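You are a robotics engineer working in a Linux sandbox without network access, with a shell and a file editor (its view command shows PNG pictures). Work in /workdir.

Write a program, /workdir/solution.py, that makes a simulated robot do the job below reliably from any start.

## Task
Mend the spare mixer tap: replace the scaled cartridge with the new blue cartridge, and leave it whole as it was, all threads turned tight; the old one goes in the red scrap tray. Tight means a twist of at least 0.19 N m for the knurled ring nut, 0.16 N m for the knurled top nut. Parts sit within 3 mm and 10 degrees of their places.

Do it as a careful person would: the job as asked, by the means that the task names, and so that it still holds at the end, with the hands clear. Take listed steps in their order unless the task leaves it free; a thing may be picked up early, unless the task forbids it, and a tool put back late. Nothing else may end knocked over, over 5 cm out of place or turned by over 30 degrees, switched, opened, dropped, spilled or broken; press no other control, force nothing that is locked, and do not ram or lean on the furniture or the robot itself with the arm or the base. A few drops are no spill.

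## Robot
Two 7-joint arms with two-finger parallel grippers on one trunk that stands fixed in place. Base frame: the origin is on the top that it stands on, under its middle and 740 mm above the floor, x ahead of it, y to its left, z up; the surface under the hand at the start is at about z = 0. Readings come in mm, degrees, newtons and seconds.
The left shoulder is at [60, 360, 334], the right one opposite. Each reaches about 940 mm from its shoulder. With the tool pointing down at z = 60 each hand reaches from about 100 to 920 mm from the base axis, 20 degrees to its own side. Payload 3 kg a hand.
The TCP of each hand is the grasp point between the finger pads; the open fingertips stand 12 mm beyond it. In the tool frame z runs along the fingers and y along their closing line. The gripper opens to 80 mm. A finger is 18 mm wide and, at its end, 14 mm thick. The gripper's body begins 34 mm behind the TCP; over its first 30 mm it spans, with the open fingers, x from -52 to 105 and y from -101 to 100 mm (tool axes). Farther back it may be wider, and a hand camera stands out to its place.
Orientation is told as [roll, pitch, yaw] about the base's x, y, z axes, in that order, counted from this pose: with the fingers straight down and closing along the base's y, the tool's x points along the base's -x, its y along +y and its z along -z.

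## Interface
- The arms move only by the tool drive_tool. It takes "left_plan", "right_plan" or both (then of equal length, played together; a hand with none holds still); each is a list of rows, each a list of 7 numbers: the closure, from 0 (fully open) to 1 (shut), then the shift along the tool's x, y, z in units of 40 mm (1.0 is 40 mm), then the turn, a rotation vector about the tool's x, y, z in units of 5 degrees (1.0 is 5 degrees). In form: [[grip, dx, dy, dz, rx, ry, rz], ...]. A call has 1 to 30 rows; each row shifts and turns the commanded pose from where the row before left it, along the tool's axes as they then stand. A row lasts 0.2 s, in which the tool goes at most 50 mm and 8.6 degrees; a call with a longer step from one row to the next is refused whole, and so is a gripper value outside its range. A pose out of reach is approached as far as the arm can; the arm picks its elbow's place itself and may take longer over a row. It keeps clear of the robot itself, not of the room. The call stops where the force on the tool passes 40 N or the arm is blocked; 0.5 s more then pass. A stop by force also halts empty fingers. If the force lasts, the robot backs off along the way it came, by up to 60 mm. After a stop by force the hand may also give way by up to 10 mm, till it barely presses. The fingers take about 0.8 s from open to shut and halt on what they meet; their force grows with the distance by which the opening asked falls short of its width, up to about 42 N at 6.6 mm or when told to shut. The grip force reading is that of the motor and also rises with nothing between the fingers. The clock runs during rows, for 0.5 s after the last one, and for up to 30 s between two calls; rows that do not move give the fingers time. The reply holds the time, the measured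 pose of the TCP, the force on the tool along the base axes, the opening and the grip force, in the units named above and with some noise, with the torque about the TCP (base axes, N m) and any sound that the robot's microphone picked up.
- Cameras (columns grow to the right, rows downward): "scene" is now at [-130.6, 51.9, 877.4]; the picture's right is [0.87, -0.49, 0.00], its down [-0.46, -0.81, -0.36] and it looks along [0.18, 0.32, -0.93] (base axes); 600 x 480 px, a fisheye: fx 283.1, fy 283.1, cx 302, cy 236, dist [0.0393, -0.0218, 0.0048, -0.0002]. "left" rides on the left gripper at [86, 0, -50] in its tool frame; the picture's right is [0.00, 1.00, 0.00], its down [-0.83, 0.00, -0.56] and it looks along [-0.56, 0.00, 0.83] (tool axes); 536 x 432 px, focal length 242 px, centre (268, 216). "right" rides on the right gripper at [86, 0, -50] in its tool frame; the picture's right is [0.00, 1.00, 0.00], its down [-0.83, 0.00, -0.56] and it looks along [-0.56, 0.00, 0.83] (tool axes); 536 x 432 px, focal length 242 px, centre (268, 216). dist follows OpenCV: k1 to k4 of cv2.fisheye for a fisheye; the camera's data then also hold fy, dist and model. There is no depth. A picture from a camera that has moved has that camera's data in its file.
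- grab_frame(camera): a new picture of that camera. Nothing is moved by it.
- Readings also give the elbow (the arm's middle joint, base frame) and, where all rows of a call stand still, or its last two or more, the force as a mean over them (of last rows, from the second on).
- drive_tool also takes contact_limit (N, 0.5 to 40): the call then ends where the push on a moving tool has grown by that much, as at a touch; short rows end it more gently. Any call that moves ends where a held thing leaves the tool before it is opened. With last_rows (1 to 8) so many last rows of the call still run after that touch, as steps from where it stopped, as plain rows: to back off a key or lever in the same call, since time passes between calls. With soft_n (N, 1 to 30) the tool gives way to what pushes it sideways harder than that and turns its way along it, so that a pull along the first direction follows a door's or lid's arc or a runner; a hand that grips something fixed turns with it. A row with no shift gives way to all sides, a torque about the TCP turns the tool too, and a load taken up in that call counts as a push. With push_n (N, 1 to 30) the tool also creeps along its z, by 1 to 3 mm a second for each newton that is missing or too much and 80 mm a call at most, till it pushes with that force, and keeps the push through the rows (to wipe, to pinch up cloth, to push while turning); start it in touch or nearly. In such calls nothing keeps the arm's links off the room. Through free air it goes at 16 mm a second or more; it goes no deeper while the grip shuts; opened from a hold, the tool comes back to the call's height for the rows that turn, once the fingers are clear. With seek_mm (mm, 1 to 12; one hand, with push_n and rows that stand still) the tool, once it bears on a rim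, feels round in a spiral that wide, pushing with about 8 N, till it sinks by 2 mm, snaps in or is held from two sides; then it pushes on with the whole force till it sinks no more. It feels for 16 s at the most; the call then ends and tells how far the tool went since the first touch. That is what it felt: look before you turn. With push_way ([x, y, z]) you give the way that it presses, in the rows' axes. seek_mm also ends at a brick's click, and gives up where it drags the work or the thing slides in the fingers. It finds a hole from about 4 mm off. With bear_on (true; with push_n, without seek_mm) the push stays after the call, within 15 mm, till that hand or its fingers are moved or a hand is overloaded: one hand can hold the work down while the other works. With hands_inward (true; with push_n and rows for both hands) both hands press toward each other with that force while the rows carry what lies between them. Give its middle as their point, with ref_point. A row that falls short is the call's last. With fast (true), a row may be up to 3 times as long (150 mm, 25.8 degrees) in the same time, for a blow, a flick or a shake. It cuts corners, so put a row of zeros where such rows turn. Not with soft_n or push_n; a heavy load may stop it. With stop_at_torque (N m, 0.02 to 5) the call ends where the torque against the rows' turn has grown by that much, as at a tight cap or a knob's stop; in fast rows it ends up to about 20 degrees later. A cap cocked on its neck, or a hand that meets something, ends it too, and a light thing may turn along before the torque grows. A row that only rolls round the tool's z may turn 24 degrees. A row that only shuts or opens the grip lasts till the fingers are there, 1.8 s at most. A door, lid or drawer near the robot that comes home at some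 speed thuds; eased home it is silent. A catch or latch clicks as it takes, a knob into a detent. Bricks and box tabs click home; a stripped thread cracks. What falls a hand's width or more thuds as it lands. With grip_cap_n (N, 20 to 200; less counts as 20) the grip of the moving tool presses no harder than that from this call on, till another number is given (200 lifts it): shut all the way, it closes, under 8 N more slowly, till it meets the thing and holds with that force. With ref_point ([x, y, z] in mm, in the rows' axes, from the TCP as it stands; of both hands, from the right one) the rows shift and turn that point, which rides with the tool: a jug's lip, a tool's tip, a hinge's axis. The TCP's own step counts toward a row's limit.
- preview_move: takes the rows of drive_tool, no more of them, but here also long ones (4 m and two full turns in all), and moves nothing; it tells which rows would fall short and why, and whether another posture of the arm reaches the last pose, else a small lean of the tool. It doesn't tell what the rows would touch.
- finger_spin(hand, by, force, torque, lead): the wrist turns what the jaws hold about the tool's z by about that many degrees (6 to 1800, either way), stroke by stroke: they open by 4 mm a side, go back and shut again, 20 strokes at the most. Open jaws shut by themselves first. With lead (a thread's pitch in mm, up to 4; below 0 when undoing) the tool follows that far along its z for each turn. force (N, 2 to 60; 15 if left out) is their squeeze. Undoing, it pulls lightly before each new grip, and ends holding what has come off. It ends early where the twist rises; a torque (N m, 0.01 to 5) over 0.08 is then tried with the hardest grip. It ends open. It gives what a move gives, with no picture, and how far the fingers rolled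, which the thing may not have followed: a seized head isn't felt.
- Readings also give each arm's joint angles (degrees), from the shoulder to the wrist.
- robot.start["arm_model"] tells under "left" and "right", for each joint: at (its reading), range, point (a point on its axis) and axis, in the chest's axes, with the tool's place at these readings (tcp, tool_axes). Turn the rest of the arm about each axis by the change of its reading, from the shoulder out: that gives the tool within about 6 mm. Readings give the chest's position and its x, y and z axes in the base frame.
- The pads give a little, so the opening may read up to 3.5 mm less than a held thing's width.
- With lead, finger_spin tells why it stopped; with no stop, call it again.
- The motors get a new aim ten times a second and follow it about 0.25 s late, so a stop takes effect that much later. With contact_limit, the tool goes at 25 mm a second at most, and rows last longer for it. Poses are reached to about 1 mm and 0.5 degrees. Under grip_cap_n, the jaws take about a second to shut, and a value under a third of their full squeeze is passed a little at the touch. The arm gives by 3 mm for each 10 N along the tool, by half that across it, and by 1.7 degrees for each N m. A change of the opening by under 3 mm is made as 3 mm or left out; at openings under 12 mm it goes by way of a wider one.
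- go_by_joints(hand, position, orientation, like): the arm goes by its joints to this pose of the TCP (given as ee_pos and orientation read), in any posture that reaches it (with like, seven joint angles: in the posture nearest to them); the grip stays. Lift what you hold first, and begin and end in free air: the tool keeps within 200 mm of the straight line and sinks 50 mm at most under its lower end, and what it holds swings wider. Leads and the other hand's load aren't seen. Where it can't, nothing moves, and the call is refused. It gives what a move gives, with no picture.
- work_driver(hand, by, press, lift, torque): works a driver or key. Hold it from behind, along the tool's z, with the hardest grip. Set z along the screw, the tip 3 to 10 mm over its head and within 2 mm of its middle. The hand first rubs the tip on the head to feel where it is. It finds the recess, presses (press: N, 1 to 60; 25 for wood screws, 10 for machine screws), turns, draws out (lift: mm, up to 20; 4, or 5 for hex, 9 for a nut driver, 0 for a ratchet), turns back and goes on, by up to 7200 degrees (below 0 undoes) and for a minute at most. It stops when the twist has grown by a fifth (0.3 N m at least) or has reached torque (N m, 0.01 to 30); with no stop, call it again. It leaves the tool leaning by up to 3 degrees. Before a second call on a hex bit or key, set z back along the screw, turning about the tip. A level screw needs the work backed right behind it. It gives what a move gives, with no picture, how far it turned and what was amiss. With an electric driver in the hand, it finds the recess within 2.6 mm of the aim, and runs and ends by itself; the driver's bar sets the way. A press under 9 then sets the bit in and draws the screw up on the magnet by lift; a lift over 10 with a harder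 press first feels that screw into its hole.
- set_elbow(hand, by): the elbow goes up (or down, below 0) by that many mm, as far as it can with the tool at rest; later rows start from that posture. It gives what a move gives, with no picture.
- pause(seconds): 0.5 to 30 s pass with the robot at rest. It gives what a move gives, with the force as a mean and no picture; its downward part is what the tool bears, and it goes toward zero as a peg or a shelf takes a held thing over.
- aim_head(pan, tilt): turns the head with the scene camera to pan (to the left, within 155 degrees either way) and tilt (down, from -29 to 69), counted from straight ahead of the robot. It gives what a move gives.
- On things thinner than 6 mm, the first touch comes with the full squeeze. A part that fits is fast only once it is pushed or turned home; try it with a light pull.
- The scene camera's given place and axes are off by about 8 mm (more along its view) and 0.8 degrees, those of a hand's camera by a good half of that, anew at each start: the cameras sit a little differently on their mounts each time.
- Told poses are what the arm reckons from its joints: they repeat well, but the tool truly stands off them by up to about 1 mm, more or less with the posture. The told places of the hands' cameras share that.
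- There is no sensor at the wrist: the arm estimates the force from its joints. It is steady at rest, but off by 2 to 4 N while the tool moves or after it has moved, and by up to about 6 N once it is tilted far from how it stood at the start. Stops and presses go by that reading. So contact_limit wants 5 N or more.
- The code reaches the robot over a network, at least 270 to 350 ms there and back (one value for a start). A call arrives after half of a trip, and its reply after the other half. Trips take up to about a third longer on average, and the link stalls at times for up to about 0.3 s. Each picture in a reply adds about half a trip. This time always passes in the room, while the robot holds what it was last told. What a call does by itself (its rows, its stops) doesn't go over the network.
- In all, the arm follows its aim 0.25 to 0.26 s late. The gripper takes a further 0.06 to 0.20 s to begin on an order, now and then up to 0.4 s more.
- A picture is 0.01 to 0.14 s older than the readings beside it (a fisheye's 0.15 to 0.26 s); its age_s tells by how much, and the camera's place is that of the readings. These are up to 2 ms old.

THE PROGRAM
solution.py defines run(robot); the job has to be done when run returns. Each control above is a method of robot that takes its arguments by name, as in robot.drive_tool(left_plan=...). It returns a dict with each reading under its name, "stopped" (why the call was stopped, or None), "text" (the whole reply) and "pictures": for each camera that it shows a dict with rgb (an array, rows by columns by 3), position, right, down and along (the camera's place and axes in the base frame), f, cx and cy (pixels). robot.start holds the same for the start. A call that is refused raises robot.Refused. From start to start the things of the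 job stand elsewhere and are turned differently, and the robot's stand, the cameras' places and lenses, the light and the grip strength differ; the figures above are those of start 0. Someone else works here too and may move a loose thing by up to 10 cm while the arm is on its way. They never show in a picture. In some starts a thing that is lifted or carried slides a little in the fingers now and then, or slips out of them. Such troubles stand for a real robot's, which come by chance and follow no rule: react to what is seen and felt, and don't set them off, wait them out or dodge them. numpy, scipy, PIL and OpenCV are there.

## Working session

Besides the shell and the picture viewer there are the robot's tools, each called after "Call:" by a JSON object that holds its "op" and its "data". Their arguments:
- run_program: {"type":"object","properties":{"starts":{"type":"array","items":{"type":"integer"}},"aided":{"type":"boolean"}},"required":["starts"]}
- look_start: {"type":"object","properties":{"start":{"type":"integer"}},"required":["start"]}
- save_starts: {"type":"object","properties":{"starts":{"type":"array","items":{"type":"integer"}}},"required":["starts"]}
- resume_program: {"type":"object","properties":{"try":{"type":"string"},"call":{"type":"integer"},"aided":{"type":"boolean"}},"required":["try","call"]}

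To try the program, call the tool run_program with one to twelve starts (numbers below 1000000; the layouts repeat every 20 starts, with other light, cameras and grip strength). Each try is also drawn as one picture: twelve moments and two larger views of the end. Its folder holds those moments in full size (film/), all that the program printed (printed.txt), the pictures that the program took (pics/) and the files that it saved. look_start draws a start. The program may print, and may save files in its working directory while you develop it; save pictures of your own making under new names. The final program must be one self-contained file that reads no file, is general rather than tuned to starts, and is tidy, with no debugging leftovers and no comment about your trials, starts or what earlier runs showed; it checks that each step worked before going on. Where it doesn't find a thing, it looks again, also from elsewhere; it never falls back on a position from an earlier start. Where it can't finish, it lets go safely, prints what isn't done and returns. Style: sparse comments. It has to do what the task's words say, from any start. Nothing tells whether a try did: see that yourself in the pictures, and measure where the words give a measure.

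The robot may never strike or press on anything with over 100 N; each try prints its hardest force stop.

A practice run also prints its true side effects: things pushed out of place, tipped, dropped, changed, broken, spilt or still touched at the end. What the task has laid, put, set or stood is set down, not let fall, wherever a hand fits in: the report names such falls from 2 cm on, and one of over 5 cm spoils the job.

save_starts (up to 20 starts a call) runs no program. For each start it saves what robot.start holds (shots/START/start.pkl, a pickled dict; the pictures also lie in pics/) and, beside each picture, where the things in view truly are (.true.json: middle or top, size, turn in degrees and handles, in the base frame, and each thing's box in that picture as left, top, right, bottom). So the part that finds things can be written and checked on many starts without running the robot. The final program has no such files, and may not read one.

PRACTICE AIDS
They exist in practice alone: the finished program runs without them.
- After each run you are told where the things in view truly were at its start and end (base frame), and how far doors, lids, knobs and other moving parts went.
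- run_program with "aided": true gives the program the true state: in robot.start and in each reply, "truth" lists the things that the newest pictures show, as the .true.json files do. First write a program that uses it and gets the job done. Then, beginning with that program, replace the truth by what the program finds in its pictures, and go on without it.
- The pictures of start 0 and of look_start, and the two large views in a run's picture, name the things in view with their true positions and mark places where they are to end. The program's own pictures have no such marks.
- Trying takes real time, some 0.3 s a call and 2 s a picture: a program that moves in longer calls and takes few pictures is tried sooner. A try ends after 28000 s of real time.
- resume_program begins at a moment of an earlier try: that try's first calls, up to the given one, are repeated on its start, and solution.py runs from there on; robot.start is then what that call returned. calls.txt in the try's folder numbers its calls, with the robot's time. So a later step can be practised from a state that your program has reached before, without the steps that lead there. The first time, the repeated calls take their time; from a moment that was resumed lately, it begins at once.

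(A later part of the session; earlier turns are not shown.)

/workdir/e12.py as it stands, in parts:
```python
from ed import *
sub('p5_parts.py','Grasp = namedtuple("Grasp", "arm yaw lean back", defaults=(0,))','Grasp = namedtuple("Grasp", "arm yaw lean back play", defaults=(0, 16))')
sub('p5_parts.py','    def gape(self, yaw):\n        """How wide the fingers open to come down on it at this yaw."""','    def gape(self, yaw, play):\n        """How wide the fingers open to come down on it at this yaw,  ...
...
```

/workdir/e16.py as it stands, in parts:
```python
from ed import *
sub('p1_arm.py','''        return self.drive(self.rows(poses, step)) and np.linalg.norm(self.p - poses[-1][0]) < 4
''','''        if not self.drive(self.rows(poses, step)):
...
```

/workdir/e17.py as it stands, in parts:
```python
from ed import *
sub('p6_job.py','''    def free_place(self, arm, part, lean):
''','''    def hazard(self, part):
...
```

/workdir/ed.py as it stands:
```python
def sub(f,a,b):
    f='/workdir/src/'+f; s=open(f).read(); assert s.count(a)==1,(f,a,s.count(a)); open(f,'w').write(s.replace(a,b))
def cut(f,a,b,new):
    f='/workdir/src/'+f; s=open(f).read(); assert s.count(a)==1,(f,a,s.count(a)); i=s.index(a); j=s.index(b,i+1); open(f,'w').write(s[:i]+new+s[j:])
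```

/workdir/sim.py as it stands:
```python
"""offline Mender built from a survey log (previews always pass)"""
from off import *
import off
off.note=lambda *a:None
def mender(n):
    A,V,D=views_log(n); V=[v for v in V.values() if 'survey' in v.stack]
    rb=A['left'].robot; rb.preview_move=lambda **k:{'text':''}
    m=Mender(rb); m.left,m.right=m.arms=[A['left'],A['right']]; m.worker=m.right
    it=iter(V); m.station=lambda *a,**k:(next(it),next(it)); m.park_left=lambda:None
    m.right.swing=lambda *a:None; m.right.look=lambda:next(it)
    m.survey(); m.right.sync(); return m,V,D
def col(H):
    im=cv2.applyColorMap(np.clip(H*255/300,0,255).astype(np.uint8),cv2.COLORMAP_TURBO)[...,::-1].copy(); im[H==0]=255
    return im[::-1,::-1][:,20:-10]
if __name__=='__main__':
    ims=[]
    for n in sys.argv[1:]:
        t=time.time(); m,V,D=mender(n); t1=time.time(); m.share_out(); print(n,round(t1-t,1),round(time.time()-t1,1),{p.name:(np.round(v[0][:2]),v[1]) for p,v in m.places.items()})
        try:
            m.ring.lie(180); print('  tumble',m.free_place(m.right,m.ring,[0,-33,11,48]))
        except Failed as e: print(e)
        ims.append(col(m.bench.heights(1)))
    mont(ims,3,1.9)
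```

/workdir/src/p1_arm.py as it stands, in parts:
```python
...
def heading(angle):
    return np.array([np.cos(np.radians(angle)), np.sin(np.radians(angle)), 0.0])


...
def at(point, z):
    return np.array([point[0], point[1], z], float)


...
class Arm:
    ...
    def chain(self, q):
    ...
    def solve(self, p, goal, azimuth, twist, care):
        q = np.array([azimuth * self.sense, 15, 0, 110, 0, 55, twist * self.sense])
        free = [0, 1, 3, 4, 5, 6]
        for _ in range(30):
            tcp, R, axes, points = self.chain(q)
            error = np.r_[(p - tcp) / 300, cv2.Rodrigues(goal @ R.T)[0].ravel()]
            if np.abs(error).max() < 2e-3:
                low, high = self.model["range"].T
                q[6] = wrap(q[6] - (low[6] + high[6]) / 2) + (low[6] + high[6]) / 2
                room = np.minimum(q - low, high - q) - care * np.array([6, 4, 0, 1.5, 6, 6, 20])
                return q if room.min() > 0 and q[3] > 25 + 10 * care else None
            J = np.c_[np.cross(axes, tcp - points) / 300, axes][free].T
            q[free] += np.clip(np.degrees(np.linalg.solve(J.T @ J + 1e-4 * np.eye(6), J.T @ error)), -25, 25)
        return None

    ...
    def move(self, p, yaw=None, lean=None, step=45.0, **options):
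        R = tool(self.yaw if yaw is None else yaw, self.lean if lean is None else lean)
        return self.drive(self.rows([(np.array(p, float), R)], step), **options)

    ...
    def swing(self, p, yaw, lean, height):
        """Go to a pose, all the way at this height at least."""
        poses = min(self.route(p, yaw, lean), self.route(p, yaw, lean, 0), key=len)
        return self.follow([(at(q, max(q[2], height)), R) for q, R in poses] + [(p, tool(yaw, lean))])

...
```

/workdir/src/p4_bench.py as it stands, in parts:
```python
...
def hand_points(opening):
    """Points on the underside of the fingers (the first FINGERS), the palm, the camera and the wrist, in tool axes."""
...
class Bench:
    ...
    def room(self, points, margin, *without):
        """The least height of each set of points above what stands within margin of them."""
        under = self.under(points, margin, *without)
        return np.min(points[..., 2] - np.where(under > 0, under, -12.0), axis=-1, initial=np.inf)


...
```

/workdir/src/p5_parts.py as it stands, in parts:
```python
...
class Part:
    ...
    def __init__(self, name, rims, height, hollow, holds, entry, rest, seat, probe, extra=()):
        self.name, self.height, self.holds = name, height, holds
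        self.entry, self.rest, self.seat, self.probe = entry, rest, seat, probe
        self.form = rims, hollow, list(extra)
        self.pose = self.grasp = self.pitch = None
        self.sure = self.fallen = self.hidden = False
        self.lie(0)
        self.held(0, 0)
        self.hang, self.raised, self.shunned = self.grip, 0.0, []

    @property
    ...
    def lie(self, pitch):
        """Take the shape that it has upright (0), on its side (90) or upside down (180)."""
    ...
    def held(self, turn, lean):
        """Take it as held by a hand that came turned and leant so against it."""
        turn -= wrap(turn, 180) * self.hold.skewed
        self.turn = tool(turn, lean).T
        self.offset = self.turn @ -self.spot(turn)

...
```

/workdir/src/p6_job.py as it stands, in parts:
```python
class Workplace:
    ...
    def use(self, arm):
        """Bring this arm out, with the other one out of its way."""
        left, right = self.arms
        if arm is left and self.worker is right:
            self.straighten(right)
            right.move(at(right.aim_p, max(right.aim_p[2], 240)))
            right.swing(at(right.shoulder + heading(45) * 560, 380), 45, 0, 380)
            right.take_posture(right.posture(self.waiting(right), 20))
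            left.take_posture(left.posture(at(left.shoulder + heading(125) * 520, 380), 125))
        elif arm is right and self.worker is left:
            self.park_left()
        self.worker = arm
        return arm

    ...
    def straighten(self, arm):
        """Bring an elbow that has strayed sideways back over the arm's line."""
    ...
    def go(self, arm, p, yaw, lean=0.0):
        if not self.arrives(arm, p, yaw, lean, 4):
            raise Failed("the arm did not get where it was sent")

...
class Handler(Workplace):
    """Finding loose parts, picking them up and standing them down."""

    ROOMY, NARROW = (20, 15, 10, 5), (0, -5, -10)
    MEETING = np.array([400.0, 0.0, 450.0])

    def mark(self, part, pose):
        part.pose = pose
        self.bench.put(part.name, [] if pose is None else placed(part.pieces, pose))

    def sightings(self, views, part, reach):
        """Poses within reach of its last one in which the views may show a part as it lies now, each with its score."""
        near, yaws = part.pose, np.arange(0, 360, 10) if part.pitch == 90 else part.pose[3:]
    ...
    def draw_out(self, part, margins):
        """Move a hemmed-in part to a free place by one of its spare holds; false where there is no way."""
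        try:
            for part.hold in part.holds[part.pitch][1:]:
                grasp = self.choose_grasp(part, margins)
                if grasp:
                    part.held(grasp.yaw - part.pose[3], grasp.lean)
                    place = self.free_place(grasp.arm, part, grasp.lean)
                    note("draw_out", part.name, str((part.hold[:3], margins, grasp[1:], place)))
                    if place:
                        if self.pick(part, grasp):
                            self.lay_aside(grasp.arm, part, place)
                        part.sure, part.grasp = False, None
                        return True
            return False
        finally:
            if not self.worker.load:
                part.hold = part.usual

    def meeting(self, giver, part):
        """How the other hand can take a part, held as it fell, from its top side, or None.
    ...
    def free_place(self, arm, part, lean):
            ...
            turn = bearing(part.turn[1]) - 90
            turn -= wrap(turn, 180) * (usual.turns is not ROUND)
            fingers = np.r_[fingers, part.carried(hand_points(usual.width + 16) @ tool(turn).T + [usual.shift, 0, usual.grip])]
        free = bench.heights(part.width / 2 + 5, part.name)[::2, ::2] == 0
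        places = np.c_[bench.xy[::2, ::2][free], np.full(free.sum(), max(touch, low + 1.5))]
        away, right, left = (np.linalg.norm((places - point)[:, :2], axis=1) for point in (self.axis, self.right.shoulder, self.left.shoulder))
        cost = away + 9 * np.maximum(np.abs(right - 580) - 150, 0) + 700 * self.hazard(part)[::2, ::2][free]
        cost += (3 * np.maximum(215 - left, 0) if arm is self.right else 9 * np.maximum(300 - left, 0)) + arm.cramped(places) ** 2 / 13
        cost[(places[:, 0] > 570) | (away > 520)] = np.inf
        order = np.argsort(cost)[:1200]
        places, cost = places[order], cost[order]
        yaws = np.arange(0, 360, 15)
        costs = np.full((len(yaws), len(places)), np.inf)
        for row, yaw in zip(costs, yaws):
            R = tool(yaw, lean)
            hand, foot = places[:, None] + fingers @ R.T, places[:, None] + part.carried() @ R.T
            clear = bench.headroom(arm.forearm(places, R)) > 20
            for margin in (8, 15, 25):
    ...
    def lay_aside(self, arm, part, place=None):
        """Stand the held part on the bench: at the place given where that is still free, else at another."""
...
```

```bash
cd /workdir && cat > e18.py <<'EOF'
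from ed import *
sub('p6_job.py','''            self.straighten(right)
            right.move(at(right.aim_p, max(right.aim_p[2], 240)))
            right.swing(at(right.shoulder + heading(45) * 560, 380), 45, 0, 380)
''','''            self.go(right, at(right.shoulder + heading(45) * 560, 380), 45)
''')
sub('p1_arm.py','''                return q if room.min() > 0 and q[3] > 25 + 10 * care else None
''','''                # No picture shows the room to the right of the robot, so that elbow must not stand out.
                tucked = self.side == "left" or points[3, 1] > self.shoulder[1] - 75 + 15 * care
                return q if room.min() > 0 and q[3] > 25 + 10 * care and tucked else None
''')
EOF
cat > t51.py <<'EOF'
from sim import *
m,V,D=mender('048_start1003')
for M in ([400,0,450],[440,0,430],[460,0,420],[440,30,420],[480,0,400]):
    m.MEETING=np.array(M,float); print(M)
    for part,pitch,turns in ((m.new,90,(0,180)),(m.ring,180,(0,)),(m.nut,180,(0,)),(m.dome,180,(0,)),(m.lever,180,(0,180))):
        s=''
        for arm in (m.right,m.left):
            for turn in turns:
                for lean in (0,15,-15,30,-30,42,-42):
                    part.lie(pitch); part.held(turn,lean); r=m.meeting(arm,part)
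                    if r is None: s+='   - '; continue
                    q=r[4][0 if arm is m.right else 1]; s+=f"{m.right.chain(q)[3][3][1]+360:4.0f} "
                s+='|'
        print('  ',part.name[:4],s)
EOF
timeout 500 python t51.py
```

```text
[400, 0, 450]
   new  -123 -123 -114    -  -97    -  -78 | -97 -114    -  -97    -  -78    - |-123 -123 -114    -  -97    -  -78 | -97 -114    -  -97    -  -78    - |
   ring  -15  -29  -29  -49  -49  -68  -68 | -15  -29  -33  -49  -64  -68  -95 |
   top   -15  -29  -29  -49  -49  -68  -68 | -15  -29  -33  -49  -64  -68  -95 |
   dome  -15  -29  -29  -49  -49  -68  -68 | -15  -29  -33  -49  -64  -68  -95 |
   leve  -15  -29  -29  -49  -49  -68  -68 | -15  -29  -29  -49  -49  -92  -68 | -15  -29  -29  -49  -49  -68  -68 | -15  -29  -29  -49  -49  -92  -68 |
[440, 0, 430]
   new   -93  -93  -83    -  -66    -  -51 | -66  -83    -  -66    -  -51    - | -93  -93  -83    -  -66    -  -51 | -66  -83    -  -66    -  -51    - |
   ring   -5  -15  -15  -29  -29  -43  -43 |  -5  -15  -17  -29  -38  -43  -60 |
   top    -5  -15  -15  -29  -29  -43  -43 |  -5  -15  -17  -29  -38  -43  -60 |
   dome   -5  -15  -15  -29  -29  -43  -43 |  -5  -15  -17  -29  -38  -43  -60 |
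   leve   -5  -15  -15  -29  -29  -43  -43 |  -5  -15  -15  -29  -29  -63  -43 |  -5  -15  -15  -29  -29  -43  -43 |  -5  -15  -15  -29  -29  -63  -43 |
[460, 0, 420]
   new   -78  -78  -68    -  -53    -  -39 | -53  -68    -  -53    -  -39    - | -78  -78  -68    -  -53    -  -39 | -53  -68    -  -53    -  -39    - |
   ring   -1   -9   -9  -21  -21  -33  -33 |  -2   -9  -11  -21  -27  -33  -46 |
   top    -1   -9   -9  -21  -21  -33  -33 |  -2   -9  -11  -21  -27  -33  -46 |
   dome   -1   -9   -9  -21  -21  -33  -33 |  -2   -9  -11  -21  -27  -33  -46 |
   leve   -1   -9   -9  -21  -21  -33  -33 |  -1   -9   -9  -21  -21  -50  -33 |  -2   -9   -9  -21  -21  -33  -33 |  -2   -9   -9  -21  -21  -50  -33 |
[440, 30, 420]
   new   -89  -89  -82    -  -70    -  -56 | -69  -82    -  -69    -  -56    - | -89  -89  -82    -  -69    -  -56 | -69  -82    -  -70    -  -56    - |
   ring   -6  -13  -18  -21  -34  -26  -48 |  -6  -18  -21  -34  -43  -48  -64 |
   top    -6  -13  -18  -21  -34  -26  -48 |  -6  -18  -21  -34  -43  -48  -64 |
   dome   -6  -13  -18  -21  -34  -26  -48 |  -6  -18  -21  -34  -43  -48  -64 |
   leve   -6  -13  -18  -21  -34  -26  -48 |  -6  -13  -18  -21  -34  -66  -48 |  -6  -18  -13  -34  -21  -48  -26 |  -6  -18  -13  -34  -21  -66  -26 |
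[480, 0, 400]
   new   -63  -63  -54    -  -40    -  -28 | -40  -53    -  -40    -  -28    - | -63  -63  -53    -  -40    -  -28 | -40  -54    -  -40    -  -28    - |
   ring    2   -3   -3  -12  -12  -22  -22 |   2   -3   -4  -12  -17  -22  -32 |
   top     2   -3   -3  -12  -12  -22  -22 |   2   -3   -4  -12  -17  -22  -32 |
   dome    2   -3   -3  -12  -12  -22  -22 |   2   -3   -4  -12  -17  -22  -32 |
   leve    2   -3   -3  -12  -12  -22  -22 |   2   -3   -3  -12  -12  -37  -22 |   2   -3   -3  -12  -12  -22  -22 |   2   -3   -3  -12  -12  -37  -22 |
```

```bash
cd /workdir && python e18.py && cat > t51.py <<'EOF'
from sim import *
m,V,D=mender('048_start1003')
for M in ([440,0,440],[460,0,440],[480,0,440],[470,-30,440],[500,0,450]):
    m.MEETING=np.array(M,float); print(M)
    for part,pitch,turns in ((m.new,90,(0,180)),(m.ring,180,(0,))):
        s=''; low=999; far=0
        for arm in (m.right,m.left):
            for turn in turns:
                for lean in (0,15,-15,30,-30,42,-42):
                    part.lie(pitch); part.held(turn,lean); r=m.meeting(arm,part)
                    if r is None: s+='   - '; continue
                    q=r[4][0 if arm is m.right else 1]; s+=f"{m.right.chain(q)[3][3][1]+360:4.0f} "
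                    for a,q in zip((arm,m.arms[arm is m.left]),r[4]):
                        p,R=a.chain(q)[:2]; h=hand_points(60)@R.T+p+R[:,2]*110; low=min(low,h[:,2].min()); far=max(far,h[:,0].max())
                s+='|'
        print('  ',part.name[:4],s,round(low),round(far))
EOF
timeout 500 python t51.py
```

```text
[440, 0, 440]
   new   -38  -38  -36    -  -31    -  -52 | -31  -36    -  -31    -  -52    - | -38  -38  -36    -  -31    -  -52 | -31  -36    -  -31    -  -52    - | 367 543
   ring   -6  -16  -16  -30  -30  -44  -44 |  -6  -16  -18  -30  -39  -44  -62 | 328 545
[460, 0, 440]
   new   -29  -29  -27    -  -54    -  -41 | -54  -27    -  -54    -  -41    - | -29  -29  -27    -  -54    -  -41 | -54  -27    -  -54    -  -41    - | 367 562
   ring   -3  -11  -11  -22  -22  -34  -34 |  -3  -11  -13  -22  -30  -34  -49 | 335 565
[480, 0, 440]
   new   -65  -65  -56    -  -43    -  -32 | -43  -56    -  -43    -  -32    - | -65  -65  -56    -  -43    -  -32 | -43  -56    -  -43    -  -32    - | 367 573
   ring   -0   -7   -7  -16  -16  -26  -26 |  -0   -7   -8  -16  -22  -26  -38 | 335 585
[470, -30, 440]
   new   -24  -24  -57    -  -41    -  -28 | -41  -57    -  -41    -  -28    - | -23  -23  -57    -  -41    -  -28 | -41  -57    -  -41    -  -28    - | 367 572
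   ring   -1   -4   -4  -12  -12  -22  -22 |  -1   -4   -5  -12  -18  -22  -34 | 328 575
[500, 0, 450]
   new   -53  -53  -45    -  -34    -  -24 | -34  -45    -  -34    -  -24    - | -53  -53  -45    -  -34    -  -24 | -34  -45    -  -34    -  -24    - | 377 593
   ring    1   -4   -4  -11  -11  -20  -19 |   1   -4   -5  -11  -17  -19  -30 | 345 605
```

```bash
cd /workdir && sed -i 's/MEETING = np.array(\[400.0, 0.0, 450.0\])/MEETING = np.array([485.0, 0.0, 440.0])/' src/p6_job.py; cat src/x12.py src/x11.py b.sh
```

```text
STATE = {'n': 0, 'armed': None, 'rng': None}
_drive, _hold = Arm.drive, Handler.hold
def _hold2(self, arm, part, pose):
    _hold(self, arm, part, pose)
    if STATE['rng'] is None: STATE['rng'] = np.random.default_rng(int(abs(self.tap[0] * 1e6)))
    stack = [f.name for f in traceback.extract_stack()]
    p = 0.9 if part in (self.old, self.nut) and not STATE.get(part.name) else 0.35 if 'install' in stack else 0.0
    STATE['armed'] = part if STATE['n'] < 4 and 'ready' not in stack and STATE['rng'].random() < p else None
Handler.hold = _hold2
def _slip(self, rows, **o):
    part = self.load
    if part and part is STATE['armed'] and 'follow' in [f.name for f in traceback.extract_stack()] and len(rows) > 1:
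        STATE['armed'] = None; STATE['n'] += 1; STATE[part.name] = 1
        k = int(STATE['rng'].integers(1, min(len(rows), 4) + 1))
        rows = [list(r) for r in rows[:k]] + [[self.closure, 0, 0, 0, 0, 0, 0]]
        rows[-1][0] = 1 - (part.width + 10) / 80
        self.load = None
        _drive(self, rows, **o)
        self.load = part
        return _drive(self, self.jaws(0))
    return _drive(self, rows, **o)
Arm.drive = _slip


def _try(self, part, fn):
    try:
        fn(); note("OK", part.name, str(_foot(part)))
    except Failed as e:
        note("FAIL", part.name, str(e), str(part.pose), str(_foot(part)))
        if self.worker.load: self.worker.open(80)
        self.worker.move(at(self.worker.aim_p, 200))
        return False
    return True
def _steps(self):
    def topple():
        new = self.new; arm = self.take(new); p, yaw = self.parking(arm, new, 0)
        self.go(arm, p + Z * 60, yaw, 0); arm.move(p + Z * 60, yaw, 38); arm.feel(p - Z * 5, 3, 7); arm.open(60); arm.move(p + Z * 90)
        new.pose, new.fallen, new.sure = np.r_[at(p, 0), 0], True, False
        self.ready(new)
    def flip(part):
        part.lie(180); part.sure = True; part.grasp = None
        g = self.choose_grasp(part)
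        if g and self.pick(part, g): self.turn_over(g.arm, part)
        self.ready(part)
    def job():
        self.survey(); self.share_out(); self.feel_tap()
        _try(self, self.new, topple)
        k = int(abs(self.tap[0]) * 1000) % 2
        for part, strokes in ((self.nut, 5), (self.lever, 0), (self.dome, 0), (self.ring, 4))[:2 + 2 * k]:
            self.remove(part, strokes)
        for part in ((self.nut, self.lever), (self.dome, self.ring))[k]:
            _try(self, part, lambda: flip(part))
    yield "test", job
Mender.steps = _steps
#!/bin/bash
cd /workdir; ./mk.sh $(cd src; ls p[0-9]*.py) "$@"
```

```bash
cd /workdir && ./b.sh dev1.py dev2.py x11.py
```

```text
2048 ../solution.py
```

Call:
{"op": "run_program", "data": {"starts": [1022,1028,1024,1020], "aided": true}}

```text
start 1022: the program ran to its end; ended at 1308 s after 756 calls; force stops 0; side effects: none; picture: runs/049_start1022/film.png
truly, at the start (base frame, mm): loose chrome lever middle [282.0, 385.0, 125.0], turned -90.0 degrees; chrome dome middle [282.0, 345.0, 103.0], turned -90.0 degrees; knurled top nut middle [282.0, 345.0, 141.0], turned -90.0 degrees; mend scrap top [282.0, 585.0, 4.0], turned -90.0 degrees; tap leaflet middle [628.0, 493.0, 133.0], turned -90.0 degrees; vent tube middle [462.0, 83.0, 51.0], turned 90.0 degrees; vent tube middle [462.0, 145.0, 51.0], turned 90.0 degrees; baby bottle leaflet middle [631.0, -105.0, 133.0], turned -90.0 degrees; vent tube middle [462.0, 207.0, 51.0], turned 90.0 degrees; vent stand middle [462.0, 145.0, 23.0], turned -90.0 degrees; yellow baby bottle middle [357.0, 117.0, 55.0], turned -50.0 degrees; red scrap tray middle [282.0, 585.0, 13.0], turned -90.0 degrees; green baby bottle middle [357.0,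 200.0, 55.0], turned -70.0 degrees; bottle holder middle [357.0, -105.0, 16.0], turned -90.0 degrees
truly, at the end (base frame, mm): blue cartridge middle [192.0, 50.0, 36.0], turned 90.0 degrees; loose chrome lever middle [120.0, 130.0, 8.0], turned -15.0 degrees; knurled ring nut middle [398.0, 361.0, 8.0], turned 97.0 degrees; chrome dome middle [390.0, 292.0, 14.0], turned -68.0 degrees; knurled top nut middle [129.0, 60.0, 8.0], turned -9.0 degrees; scaled cartridge middle [280.0, 345.0, 107.0], turned -90.0 degrees; mend scrap top [282.0, 585.0, 4.0], turned -90.0 degrees; baby bottle leaflet middle [631.0, -105.0, 133.0], turned -90.0 degrees; pink baby bottle middle [357.0, -330.0, 55.0], turned -90.0 degrees; bottle holder middle [357.0, -105.0, 16.0], turned -90.0 degrees; vent tube middle [462.0, 83.0, 51.0], turned 90.0 degrees
The tap is mended.

start 1028: the program ran to its end; ended at 1250 s after 843 calls; force stops 1, the hardest at 40 N; side effects: none; picture: runs/049_start1028/film.png
truly, at the start (base frame, mm): blue cartridge middle [103.0, 178.0, 36.0], turned -69.0 degrees; loose chrome lever middle [232.0, 85.0, 125.0], turned -90.0 degrees; chrome dome middle [232.0, 45.0, 103.0], turned -90.0 degrees; knurled top nut middle [232.0, 45.0, 141.0], turned -90.0 degrees; mend scrap top [232.0, 285.0, 4.0], turned -90.0 degrees; tap leaflet middle [472.0, 177.0, 133.0], turned -103.0 degrees; vent tube middle [412.0, -93.0, 51.0], turned 90.0 degrees; vent tube middle [412.0, -155.0, 51.0], turned 90.0 degrees; vent stand middle [412.0, -155.0, 23.0], turned -90.0 degrees; vent tube middle [412.0, -217.0, 51.0], turned 90.0 degrees; green baby bottle middle [307.0, -100.0, 55.0], turned -70.0 degrees; red scrap tray middle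 [232.0, 285.0, 13.0], turned -90.0 degrees; pan support middle [297.0, 600.0, 22.0], turned -70.0 degrees
truly, at the end (base frame, mm): blue cartridge middle [291.0, 202.0, 17.0], turned -24.0 degrees; loose chrome lever middle [259.0, 371.0, 8.0], turned 1.0 degrees; knurled ring nut middle [359.0, 389.0, 8.0], turned 68.0 degrees; chrome dome middle [139.0, 130.0, 14.0], turned -80.0 degrees; knurled top nut middle [90.0, 100.0, 8.0], turned 27.0 degrees; scaled cartridge middle [231.0, 45.0, 107.0], turned -90.0 degrees; mend scrap top [232.0, 285.0, 4.0], turned -90.0 degrees; vent tube middle [412.0, -217.0, 51.0], turned 90.0 degrees; vent tube middle [412.0, -155.0, 51.0], turned 90.0 degrees; vent tube middle [412.0, -93.0, 51.0], turned 90.0 degrees; baby bottle leaflet middle [581.0, -405.0, 133.0], turned -90.0 degrees; vent stand middle [412.0, -155.0, 23.0], turned -90.0 degrees; yellow baby bottle middle [307.0, -183.0, 55.0], turned -50.0 degrees; green baby bottle middle [307.0, -100.0, 55.0], turned -70.0 degrees
The tap is mended.

start 1024: the program ran to its end; ended at 778 s after 464 calls; force stops 0; side effects: none; picture: runs/049_start1024/film.png
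truly, at the start (base frame, mm): blue cartridge middle [370.0, 186.0, 36.0], turned 107.0 degrees; loose chrome lever middle [282.0, 135.0, 125.0], turned -90.0 degrees; chrome dome middle [282.0, 95.0, 103.0], turned -90.0 degrees; knurled top nut middle [282.0, 95.0, 141.0], turned -90.0 degrees; mend scrap top [198.0, 279.0, 4.0], turned 81.0 degrees; vent tube middle [462.0, -43.0, 51.0], turned 90.0 degrees; tap leaflet middle [616.0, 197.0, 133.0], turned -88.0 degrees; vent tube middle [462.0, -105.0, 51.0], turned 90.0 degrees; vent tube middle [462.0, -167.0, 51.0], turned 90.0 degrees; green baby bottle middle [357.0, -50.0, 55.0], turned -70.0 degrees; vent stand middle [462.0, -105.0, 23.0], turned -90.0 degrees; pan support middle [347.0, 650.0, 22.0], turned -70.0 degrees; yellow baby bottle middle [357.0, -133.0, 55.0], turned -50.0 degrees
truly, at the end (base frame, mm): blue cartridge middle [158.0, 49.0, 36.0], turned -72.0 degrees; loose chrome lever middle [429.0, 58.0, 7.0], turned 135.0 degrees; chrome dome middle [282.0, 95.0, 103.0], turned -90.0 degrees; knurled top nut middle [378.0, 160.0, 8.0], turned 156.0 degrees; scaled cartridge middle [280.0, 95.0, 107.0], turned -90.0 degrees; mend scrap top [198.0, 279.0, 4.0], turned 81.0 degrees; vent tube middle [462.0, -43.0, 51.0], turned 90.0 degrees; green baby bottle middle [357.0, -50.0, 55.0], turned -70.0 degrees; vent tube middle [462.0, -105.0, 51.0], turned 90.0 degrees; vent stand middle [462.0, -105.0, 23.0], turned -90.0 degrees; tap leaflet middle [616.0, 197.0, 133.0], turned -88.0 degrees; vent tube middle [462.0, -167.0, 51.0], turned 90.0 degrees; yellow baby bottle middle [357.0, -133.0, 55.0], turned -50.0 degrees; yellow hood middle [247.0, -43.0, 23.0], turned 90.0 degrees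; pink collar middle [247.0, -121.0, 10.0], turned 90.0 degrees; teat middle [247.0, -199.0, 19.0], turned 90.0 degrees
The tap is mended.

start 1020: the program ran to its end; ended at 1341 s after 849 calls; force stops 0; side effects: none; picture: runs/049_start1020/film.png
truly, at the start (base frame, mm): blue cartridge middle [309.0, 180.0, 36.0], turned 177.0 degrees; loose chrome lever middle [232.0, 35.0, 125.0], turned -90.0 degrees; chrome dome middle [232.0, -5.0, 103.0], turned -90.0 degrees; knurled top nut middle [232.0, -5.0, 141.0], turned -90.0 degrees; mend scrap top [88.0, 142.0, 4.0], turned 17.0 degrees; vent tube middle [412.0, -143.0, 51.0], turned 90.0 degrees; tap leaflet middle [520.0, 120.0, 133.0], turned -94.0 degrees; vent tube middle [412.0, -205.0, 51.0], turned 90.0 degrees; vent tube middle [412.0, -267.0, 51.0], turned 90.0 degrees; green baby bottle middle [307.0, -150.0, 55.0], turned -70.0 degrees; vent stand middle [412.0, -205.0, 23.0], turned -90.0 degrees; yellow baby bottle middle [307.0, -233.0, 55.0], turned -50.0 degrees
truly, at the end (base frame, mm): blue cartridge middle [311.0, 153.0, 36.0], turned 145.0 degrees; loose chrome lever middle [269.0, 221.0, 8.0], turned 75.0 degrees; knurled ring nut middle [361.0, 128.0, 8.0], turned -101.0 degrees; chrome dome middle [351.0, 21.0, 14.0], turned -83.0 degrees; knurled top nut middle [301.0, 331.0, 8.0], turned -152.0 degrees; scaled cartridge middle [230.0, -5.0, 107.0], turned -90.0 degrees; mend scrap top [88.0, 142.0, 4.0], turned 17.0 degrees; tap leaflet middle [520.0, 120.0, 133.0], turned -94.0 degrees; red scrap tray middle [88.0, 142.0, 13.0], turned 17.0 degrees; vent tube middle [412.0, -143.0, 51.0], turned 90.0 degrees; pan support middle [297.0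, 550.0, 22.0], turned -70.0 degrees; green baby bottle middle [307.0, -150.0, 55.0], turned -70.0 degrees; yellow hood middle [197.0, -143.0, 23.0], turned 90.0 degrees; vent tube middle [412.0, -205.0, 51.0], turned 90.0 degrees
The tap is mended.
```

```bash
cd /workdir; for r in runs/049*; do echo == $r; grep -E " (OK|FAIL|plan|handover|go|dropped|draw_out|choice.*None) ?" $r/notes.txt | sed -e 's/np.float64//g; s/np.int64//g; s/  */ /g' | cut -c1-150; done
```

```text
== runs/049_start1020
139 choice new cartridge 90 [20 15 10 5] None
141 draw_out new cartridge ((17.3, 34.6, 0), (20, 15, 10, 5), ((205.00913112743848), 15, 0, 16), (array([190. , 190. , 17.3]), (90)))
159 choice new cartridge 90 [20 15 10 5] None
161 draw_out new cartridge ((17.3, 34.6, 0), (20, 15, 10, 5), ((204.79277304333988), 15, 0, 16), (array([190. , 190. , 17.3]), (90)))
179 choice new cartridge 90 [20 15 10 5] None
181 draw_out new cartridge ((17.3, 34.6, 0), (20, 15, 10, 5), ((204.64579712425274), 15, 0, 16), (array([190. , 190. , 17.3]), (90)))
199 choice new cartridge 90 [20 15 10 5] None
201 draw_out new cartridge ((17.3, 34.6, 0), (20, 15, 10, 5), ((204.93721142046712), 15, 0, 16), (array([190. , 190. , 17.3]), (90)))
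219 choice new cartridge 90 [20 15 10 5] None
238 choice new cartridge 90 [20 15 10 5] None
240 draw_out new cartridge ((17.3, 34.6, 0), (20, 15, 10, 5), ((204.747255302253), 15, 0, 16), (array([190. , 190. , 17.3]), (90)))
316 plan new cartridge 90 right -0.3 0.3 0 [ 32.44 -35.39 0. 143.04 47.5 33.81 -101.34] [ 32.48 -35.34 0. 143.04 47.41 33.72 78.49]
335 handover 24.6 34.2 [2. 0. 2.3] [-0.1 -1.2 0. ]
388 OK new cartridge (array([310.14, 151.77, 36. ]), 145.0, 0)
545 plan dome 180 right 0.0 292.48 0 [ 6.91 -14.33 0. 141.64 94.27 84.44 -138.27] [ 6.97 -14.36 0. 141.65 94.3 84.38 -48.25]
563 handover 50.5 50.2 [3.7 1.9 2.8] [ 1.4 0.2 -0.3]
613 plan dome 180 right 0.0 157.62 0 [ 6.89 -14.32 0. 141.61 94.2 84.44 -149.03] [ 6.96 -14.35 0. 141.61 94.22 84.39 -59. ]
628 handover 50.2 50.5 [0.6 2. 2.6] [1.1 0.4 0.5]
679 OK dome (array([351., 21., 14.]), -83.0, 0)
694 plan ring nut 180 right 0.0 210.0 0 [ 6.89 -14.24 0. 141.54 94.18 84.53 -157.49] [ 6.93 -14.29 0. 141.57 94.17 84.48 -67.47]
710 handover 45.2 45.5 [0.2 2.9 4.5] [ 1.2 -0.5 -1.3]
776 plan ring nut 180 right -0.2 232.3 0 [ 6.93 -14.37 0. 141.71 94.37 84.42 -118.75] [ 7. -14.41 0. 141.75 94.44 84.36 -28.74]
796 handover 45.5 45.5 [-0.5 0.7 3. ] [ 1.4 0.6 -0.2]
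847 OK ring nut (array([361., 128., 8.]), -101.0, 0)
== runs/049_start1022
163 choice new cartridge 0 [20 15 10 5] None
165 draw_out new cartridge ((62, 9.5, 0), (20, 15, 10, 5), ((485.5), 0, 0, 16), (array([190., 50., 62.]), (0)))
200 OK new cartridge (array([190.5, 50. , 36. ]), 90.0, 0)
402 plan dome 180 left -30.0 45.21 0 [ 14.96 -28.45 0. 148.62 96.52 62.32 4.2 ] [ 14.88 -28.45 0. 148.6 96.45 62.41 94.23]
413 handover 50.4 50.4 [-1.5 1.5 -0.7] [3.6 6. 0.4]
514 plan dome 180 right -15.0 82.47 0 [ 9.59 -20.41 0. 142.96 91.71 75.31 26.61] [ 9.59 -20.45 0. 142.98 91.68 75.3 -63.33]
531 handover 50.8 51.2 [7.8 5.9 1.2] [-2.1 2.4 -0.7]
595 OK dome (array([390., 292., 14.]), -68.0, 0)
612 plan ring nut 180 right 0.0 352.3 0 [ 6.88 -14.16 0. 141.44 94.13 84.57 -142.37] [ 6.89 -14.19 0. 141.46 94.15 84.53 -52.36]
631 handover 45.8 46.0 [5.7 5.6 2.5] [-0.9 1. -2.2]
691 plan ring nut 180 right 0.0 97.4 0 [ 6.88 -14.2 0. 141.54 94.25 84.54 -145.6 ] [ 6.9 -14.23 0. 141.56 94.26 84.51 -55.58]
706 handover 46.0 46.0 [6.1 8.8 0.7] [-1.9 0.7 -2.2]
754 OK ring nut (array([398., 361., 8.]), 97.0, 0)
== runs/049_start1024
146 OK new cartridge (array([159.43, 49.46, 36. ]), -72.0, 0)
227 plan top nut 180 right -0.0 15.1 0 [ 6.95 -14.37 0. 141.63 94.22 84.33 -150.08] [ 6.9 -14.39 0. 141.65 94.17 84.38 -60.07]
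244 handover 22.9 22.6 [-0.6 2.8 1.6] [ 4.1 -4.2 -0.7]
300 plan top nut 180 right -0.0 82.5 0 [ 6.94 -14.27 0. 141.6 94.26 84.46 -147.63] [ 6.88 -14.31 0. 141.63 94.21 84.49 -57.61]
317 handover 22.9 22.9 [0.9 2.6 0.3] [ 1.3 -2.8 2.8]
371 OK top nut (array([378., 160., 8.]), 156.0, 0)
371 choice lever 180 [20 15 10 5] None
385 plan lever 180 right 15.2 0.27 0 [ 9.69 -20.57 0. 143.03 91.64 75.1 -153.16] [ 9.65 -20.59 0. 143.06 91.64 75.12 26.85]
404 handover 37.2 21.4 [-0.3 0.9 0.9] [ 1.7 -3.1 -0.1]
447 choice lever 180 [20 15 10 5] None
461 FAIL lever the lever slipped out of the fingers [431.4 54.4 0. 0. ] (array([399.21, 87.77, 7. ]), 134.0, 176)
== runs/049_start1028
144 choice new cartridge 90 [20 15 10 5] None
144 choice new cartridge 90 [ 0 -5 -10] None
154 draw_out new cartridge ((17.3, 34.6, 0), (0, -5, -10), ((149.19439076844674), 30, 0, 8), (array([ 90. , -160. , 17.3]), (15)))
175 go True 
177 go True 
183 FAIL new cartridge there is no room for the new cartridge None (array([354.5 , 258.05, 16. ]), 88.0, 90)
686 FAIL dome the dome lies where it cannot be taken [ 129.97 128.99 0. -170.07] (array([139., 130., 14.]), -80.0, 0)
704 plan ring nut 180 right -0.0 187.4 0 [ 6.92 -14.27 0. 141.45 94.09 84.45 -139.75] [ 6.9 -14.29 0. 141.46 94.07 84.45 -49.73]
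722 handover 45.8 45.8 [2.4 0.1 0.1] [ 1.6 -0.1 2.5]
728 go True 
730 go True 
777 plan ring nut 180 right -15.0 67.5 0 [ 9.65 -20.53 0. 142.99 91.67 75.16 27.88] [ 9.6 -20.55 0. 142.99 91.61 75.2 -62.09]
792 handover 46.1 45.8 [1.3 0.9 0.7] [0.5 1. 2. ]
842 OK ring nut (array([359., 389., 8.]), 68.0, 0)
```

```bash
cd /workdir && cat > e19.py <<'EOF'
from ed import *
sub('p5_parts.py','''        self.hang, self.raised, self.shunned = self.grip, 0.0, []
''','''        self.hang, self.raised, self.shunned, self.tried = self.grip, 0.0, [], []
''')
sub('p6_job.py','''                            self.lay_aside(grasp.arm, part, place)
''','''                            self.lay_aside(grasp.arm, part, place)
                            part.tried.append(place[0])
''')
sub('p6_job.py','''        cost[(places[:, 0] > 570) | (away > 520)] = np.inf
''','''        cost += sum(400 * (np.linalg.norm(places - place, axis=1) < 50) for place in part.tried)
        cost[(places[:, 0] > 570) | (away > 520) | (right < 300)] = np.inf
''')
EOF
python e19.py && ./b.sh dev1.py dev2.py
```

```text
2018 ../solution.py
```

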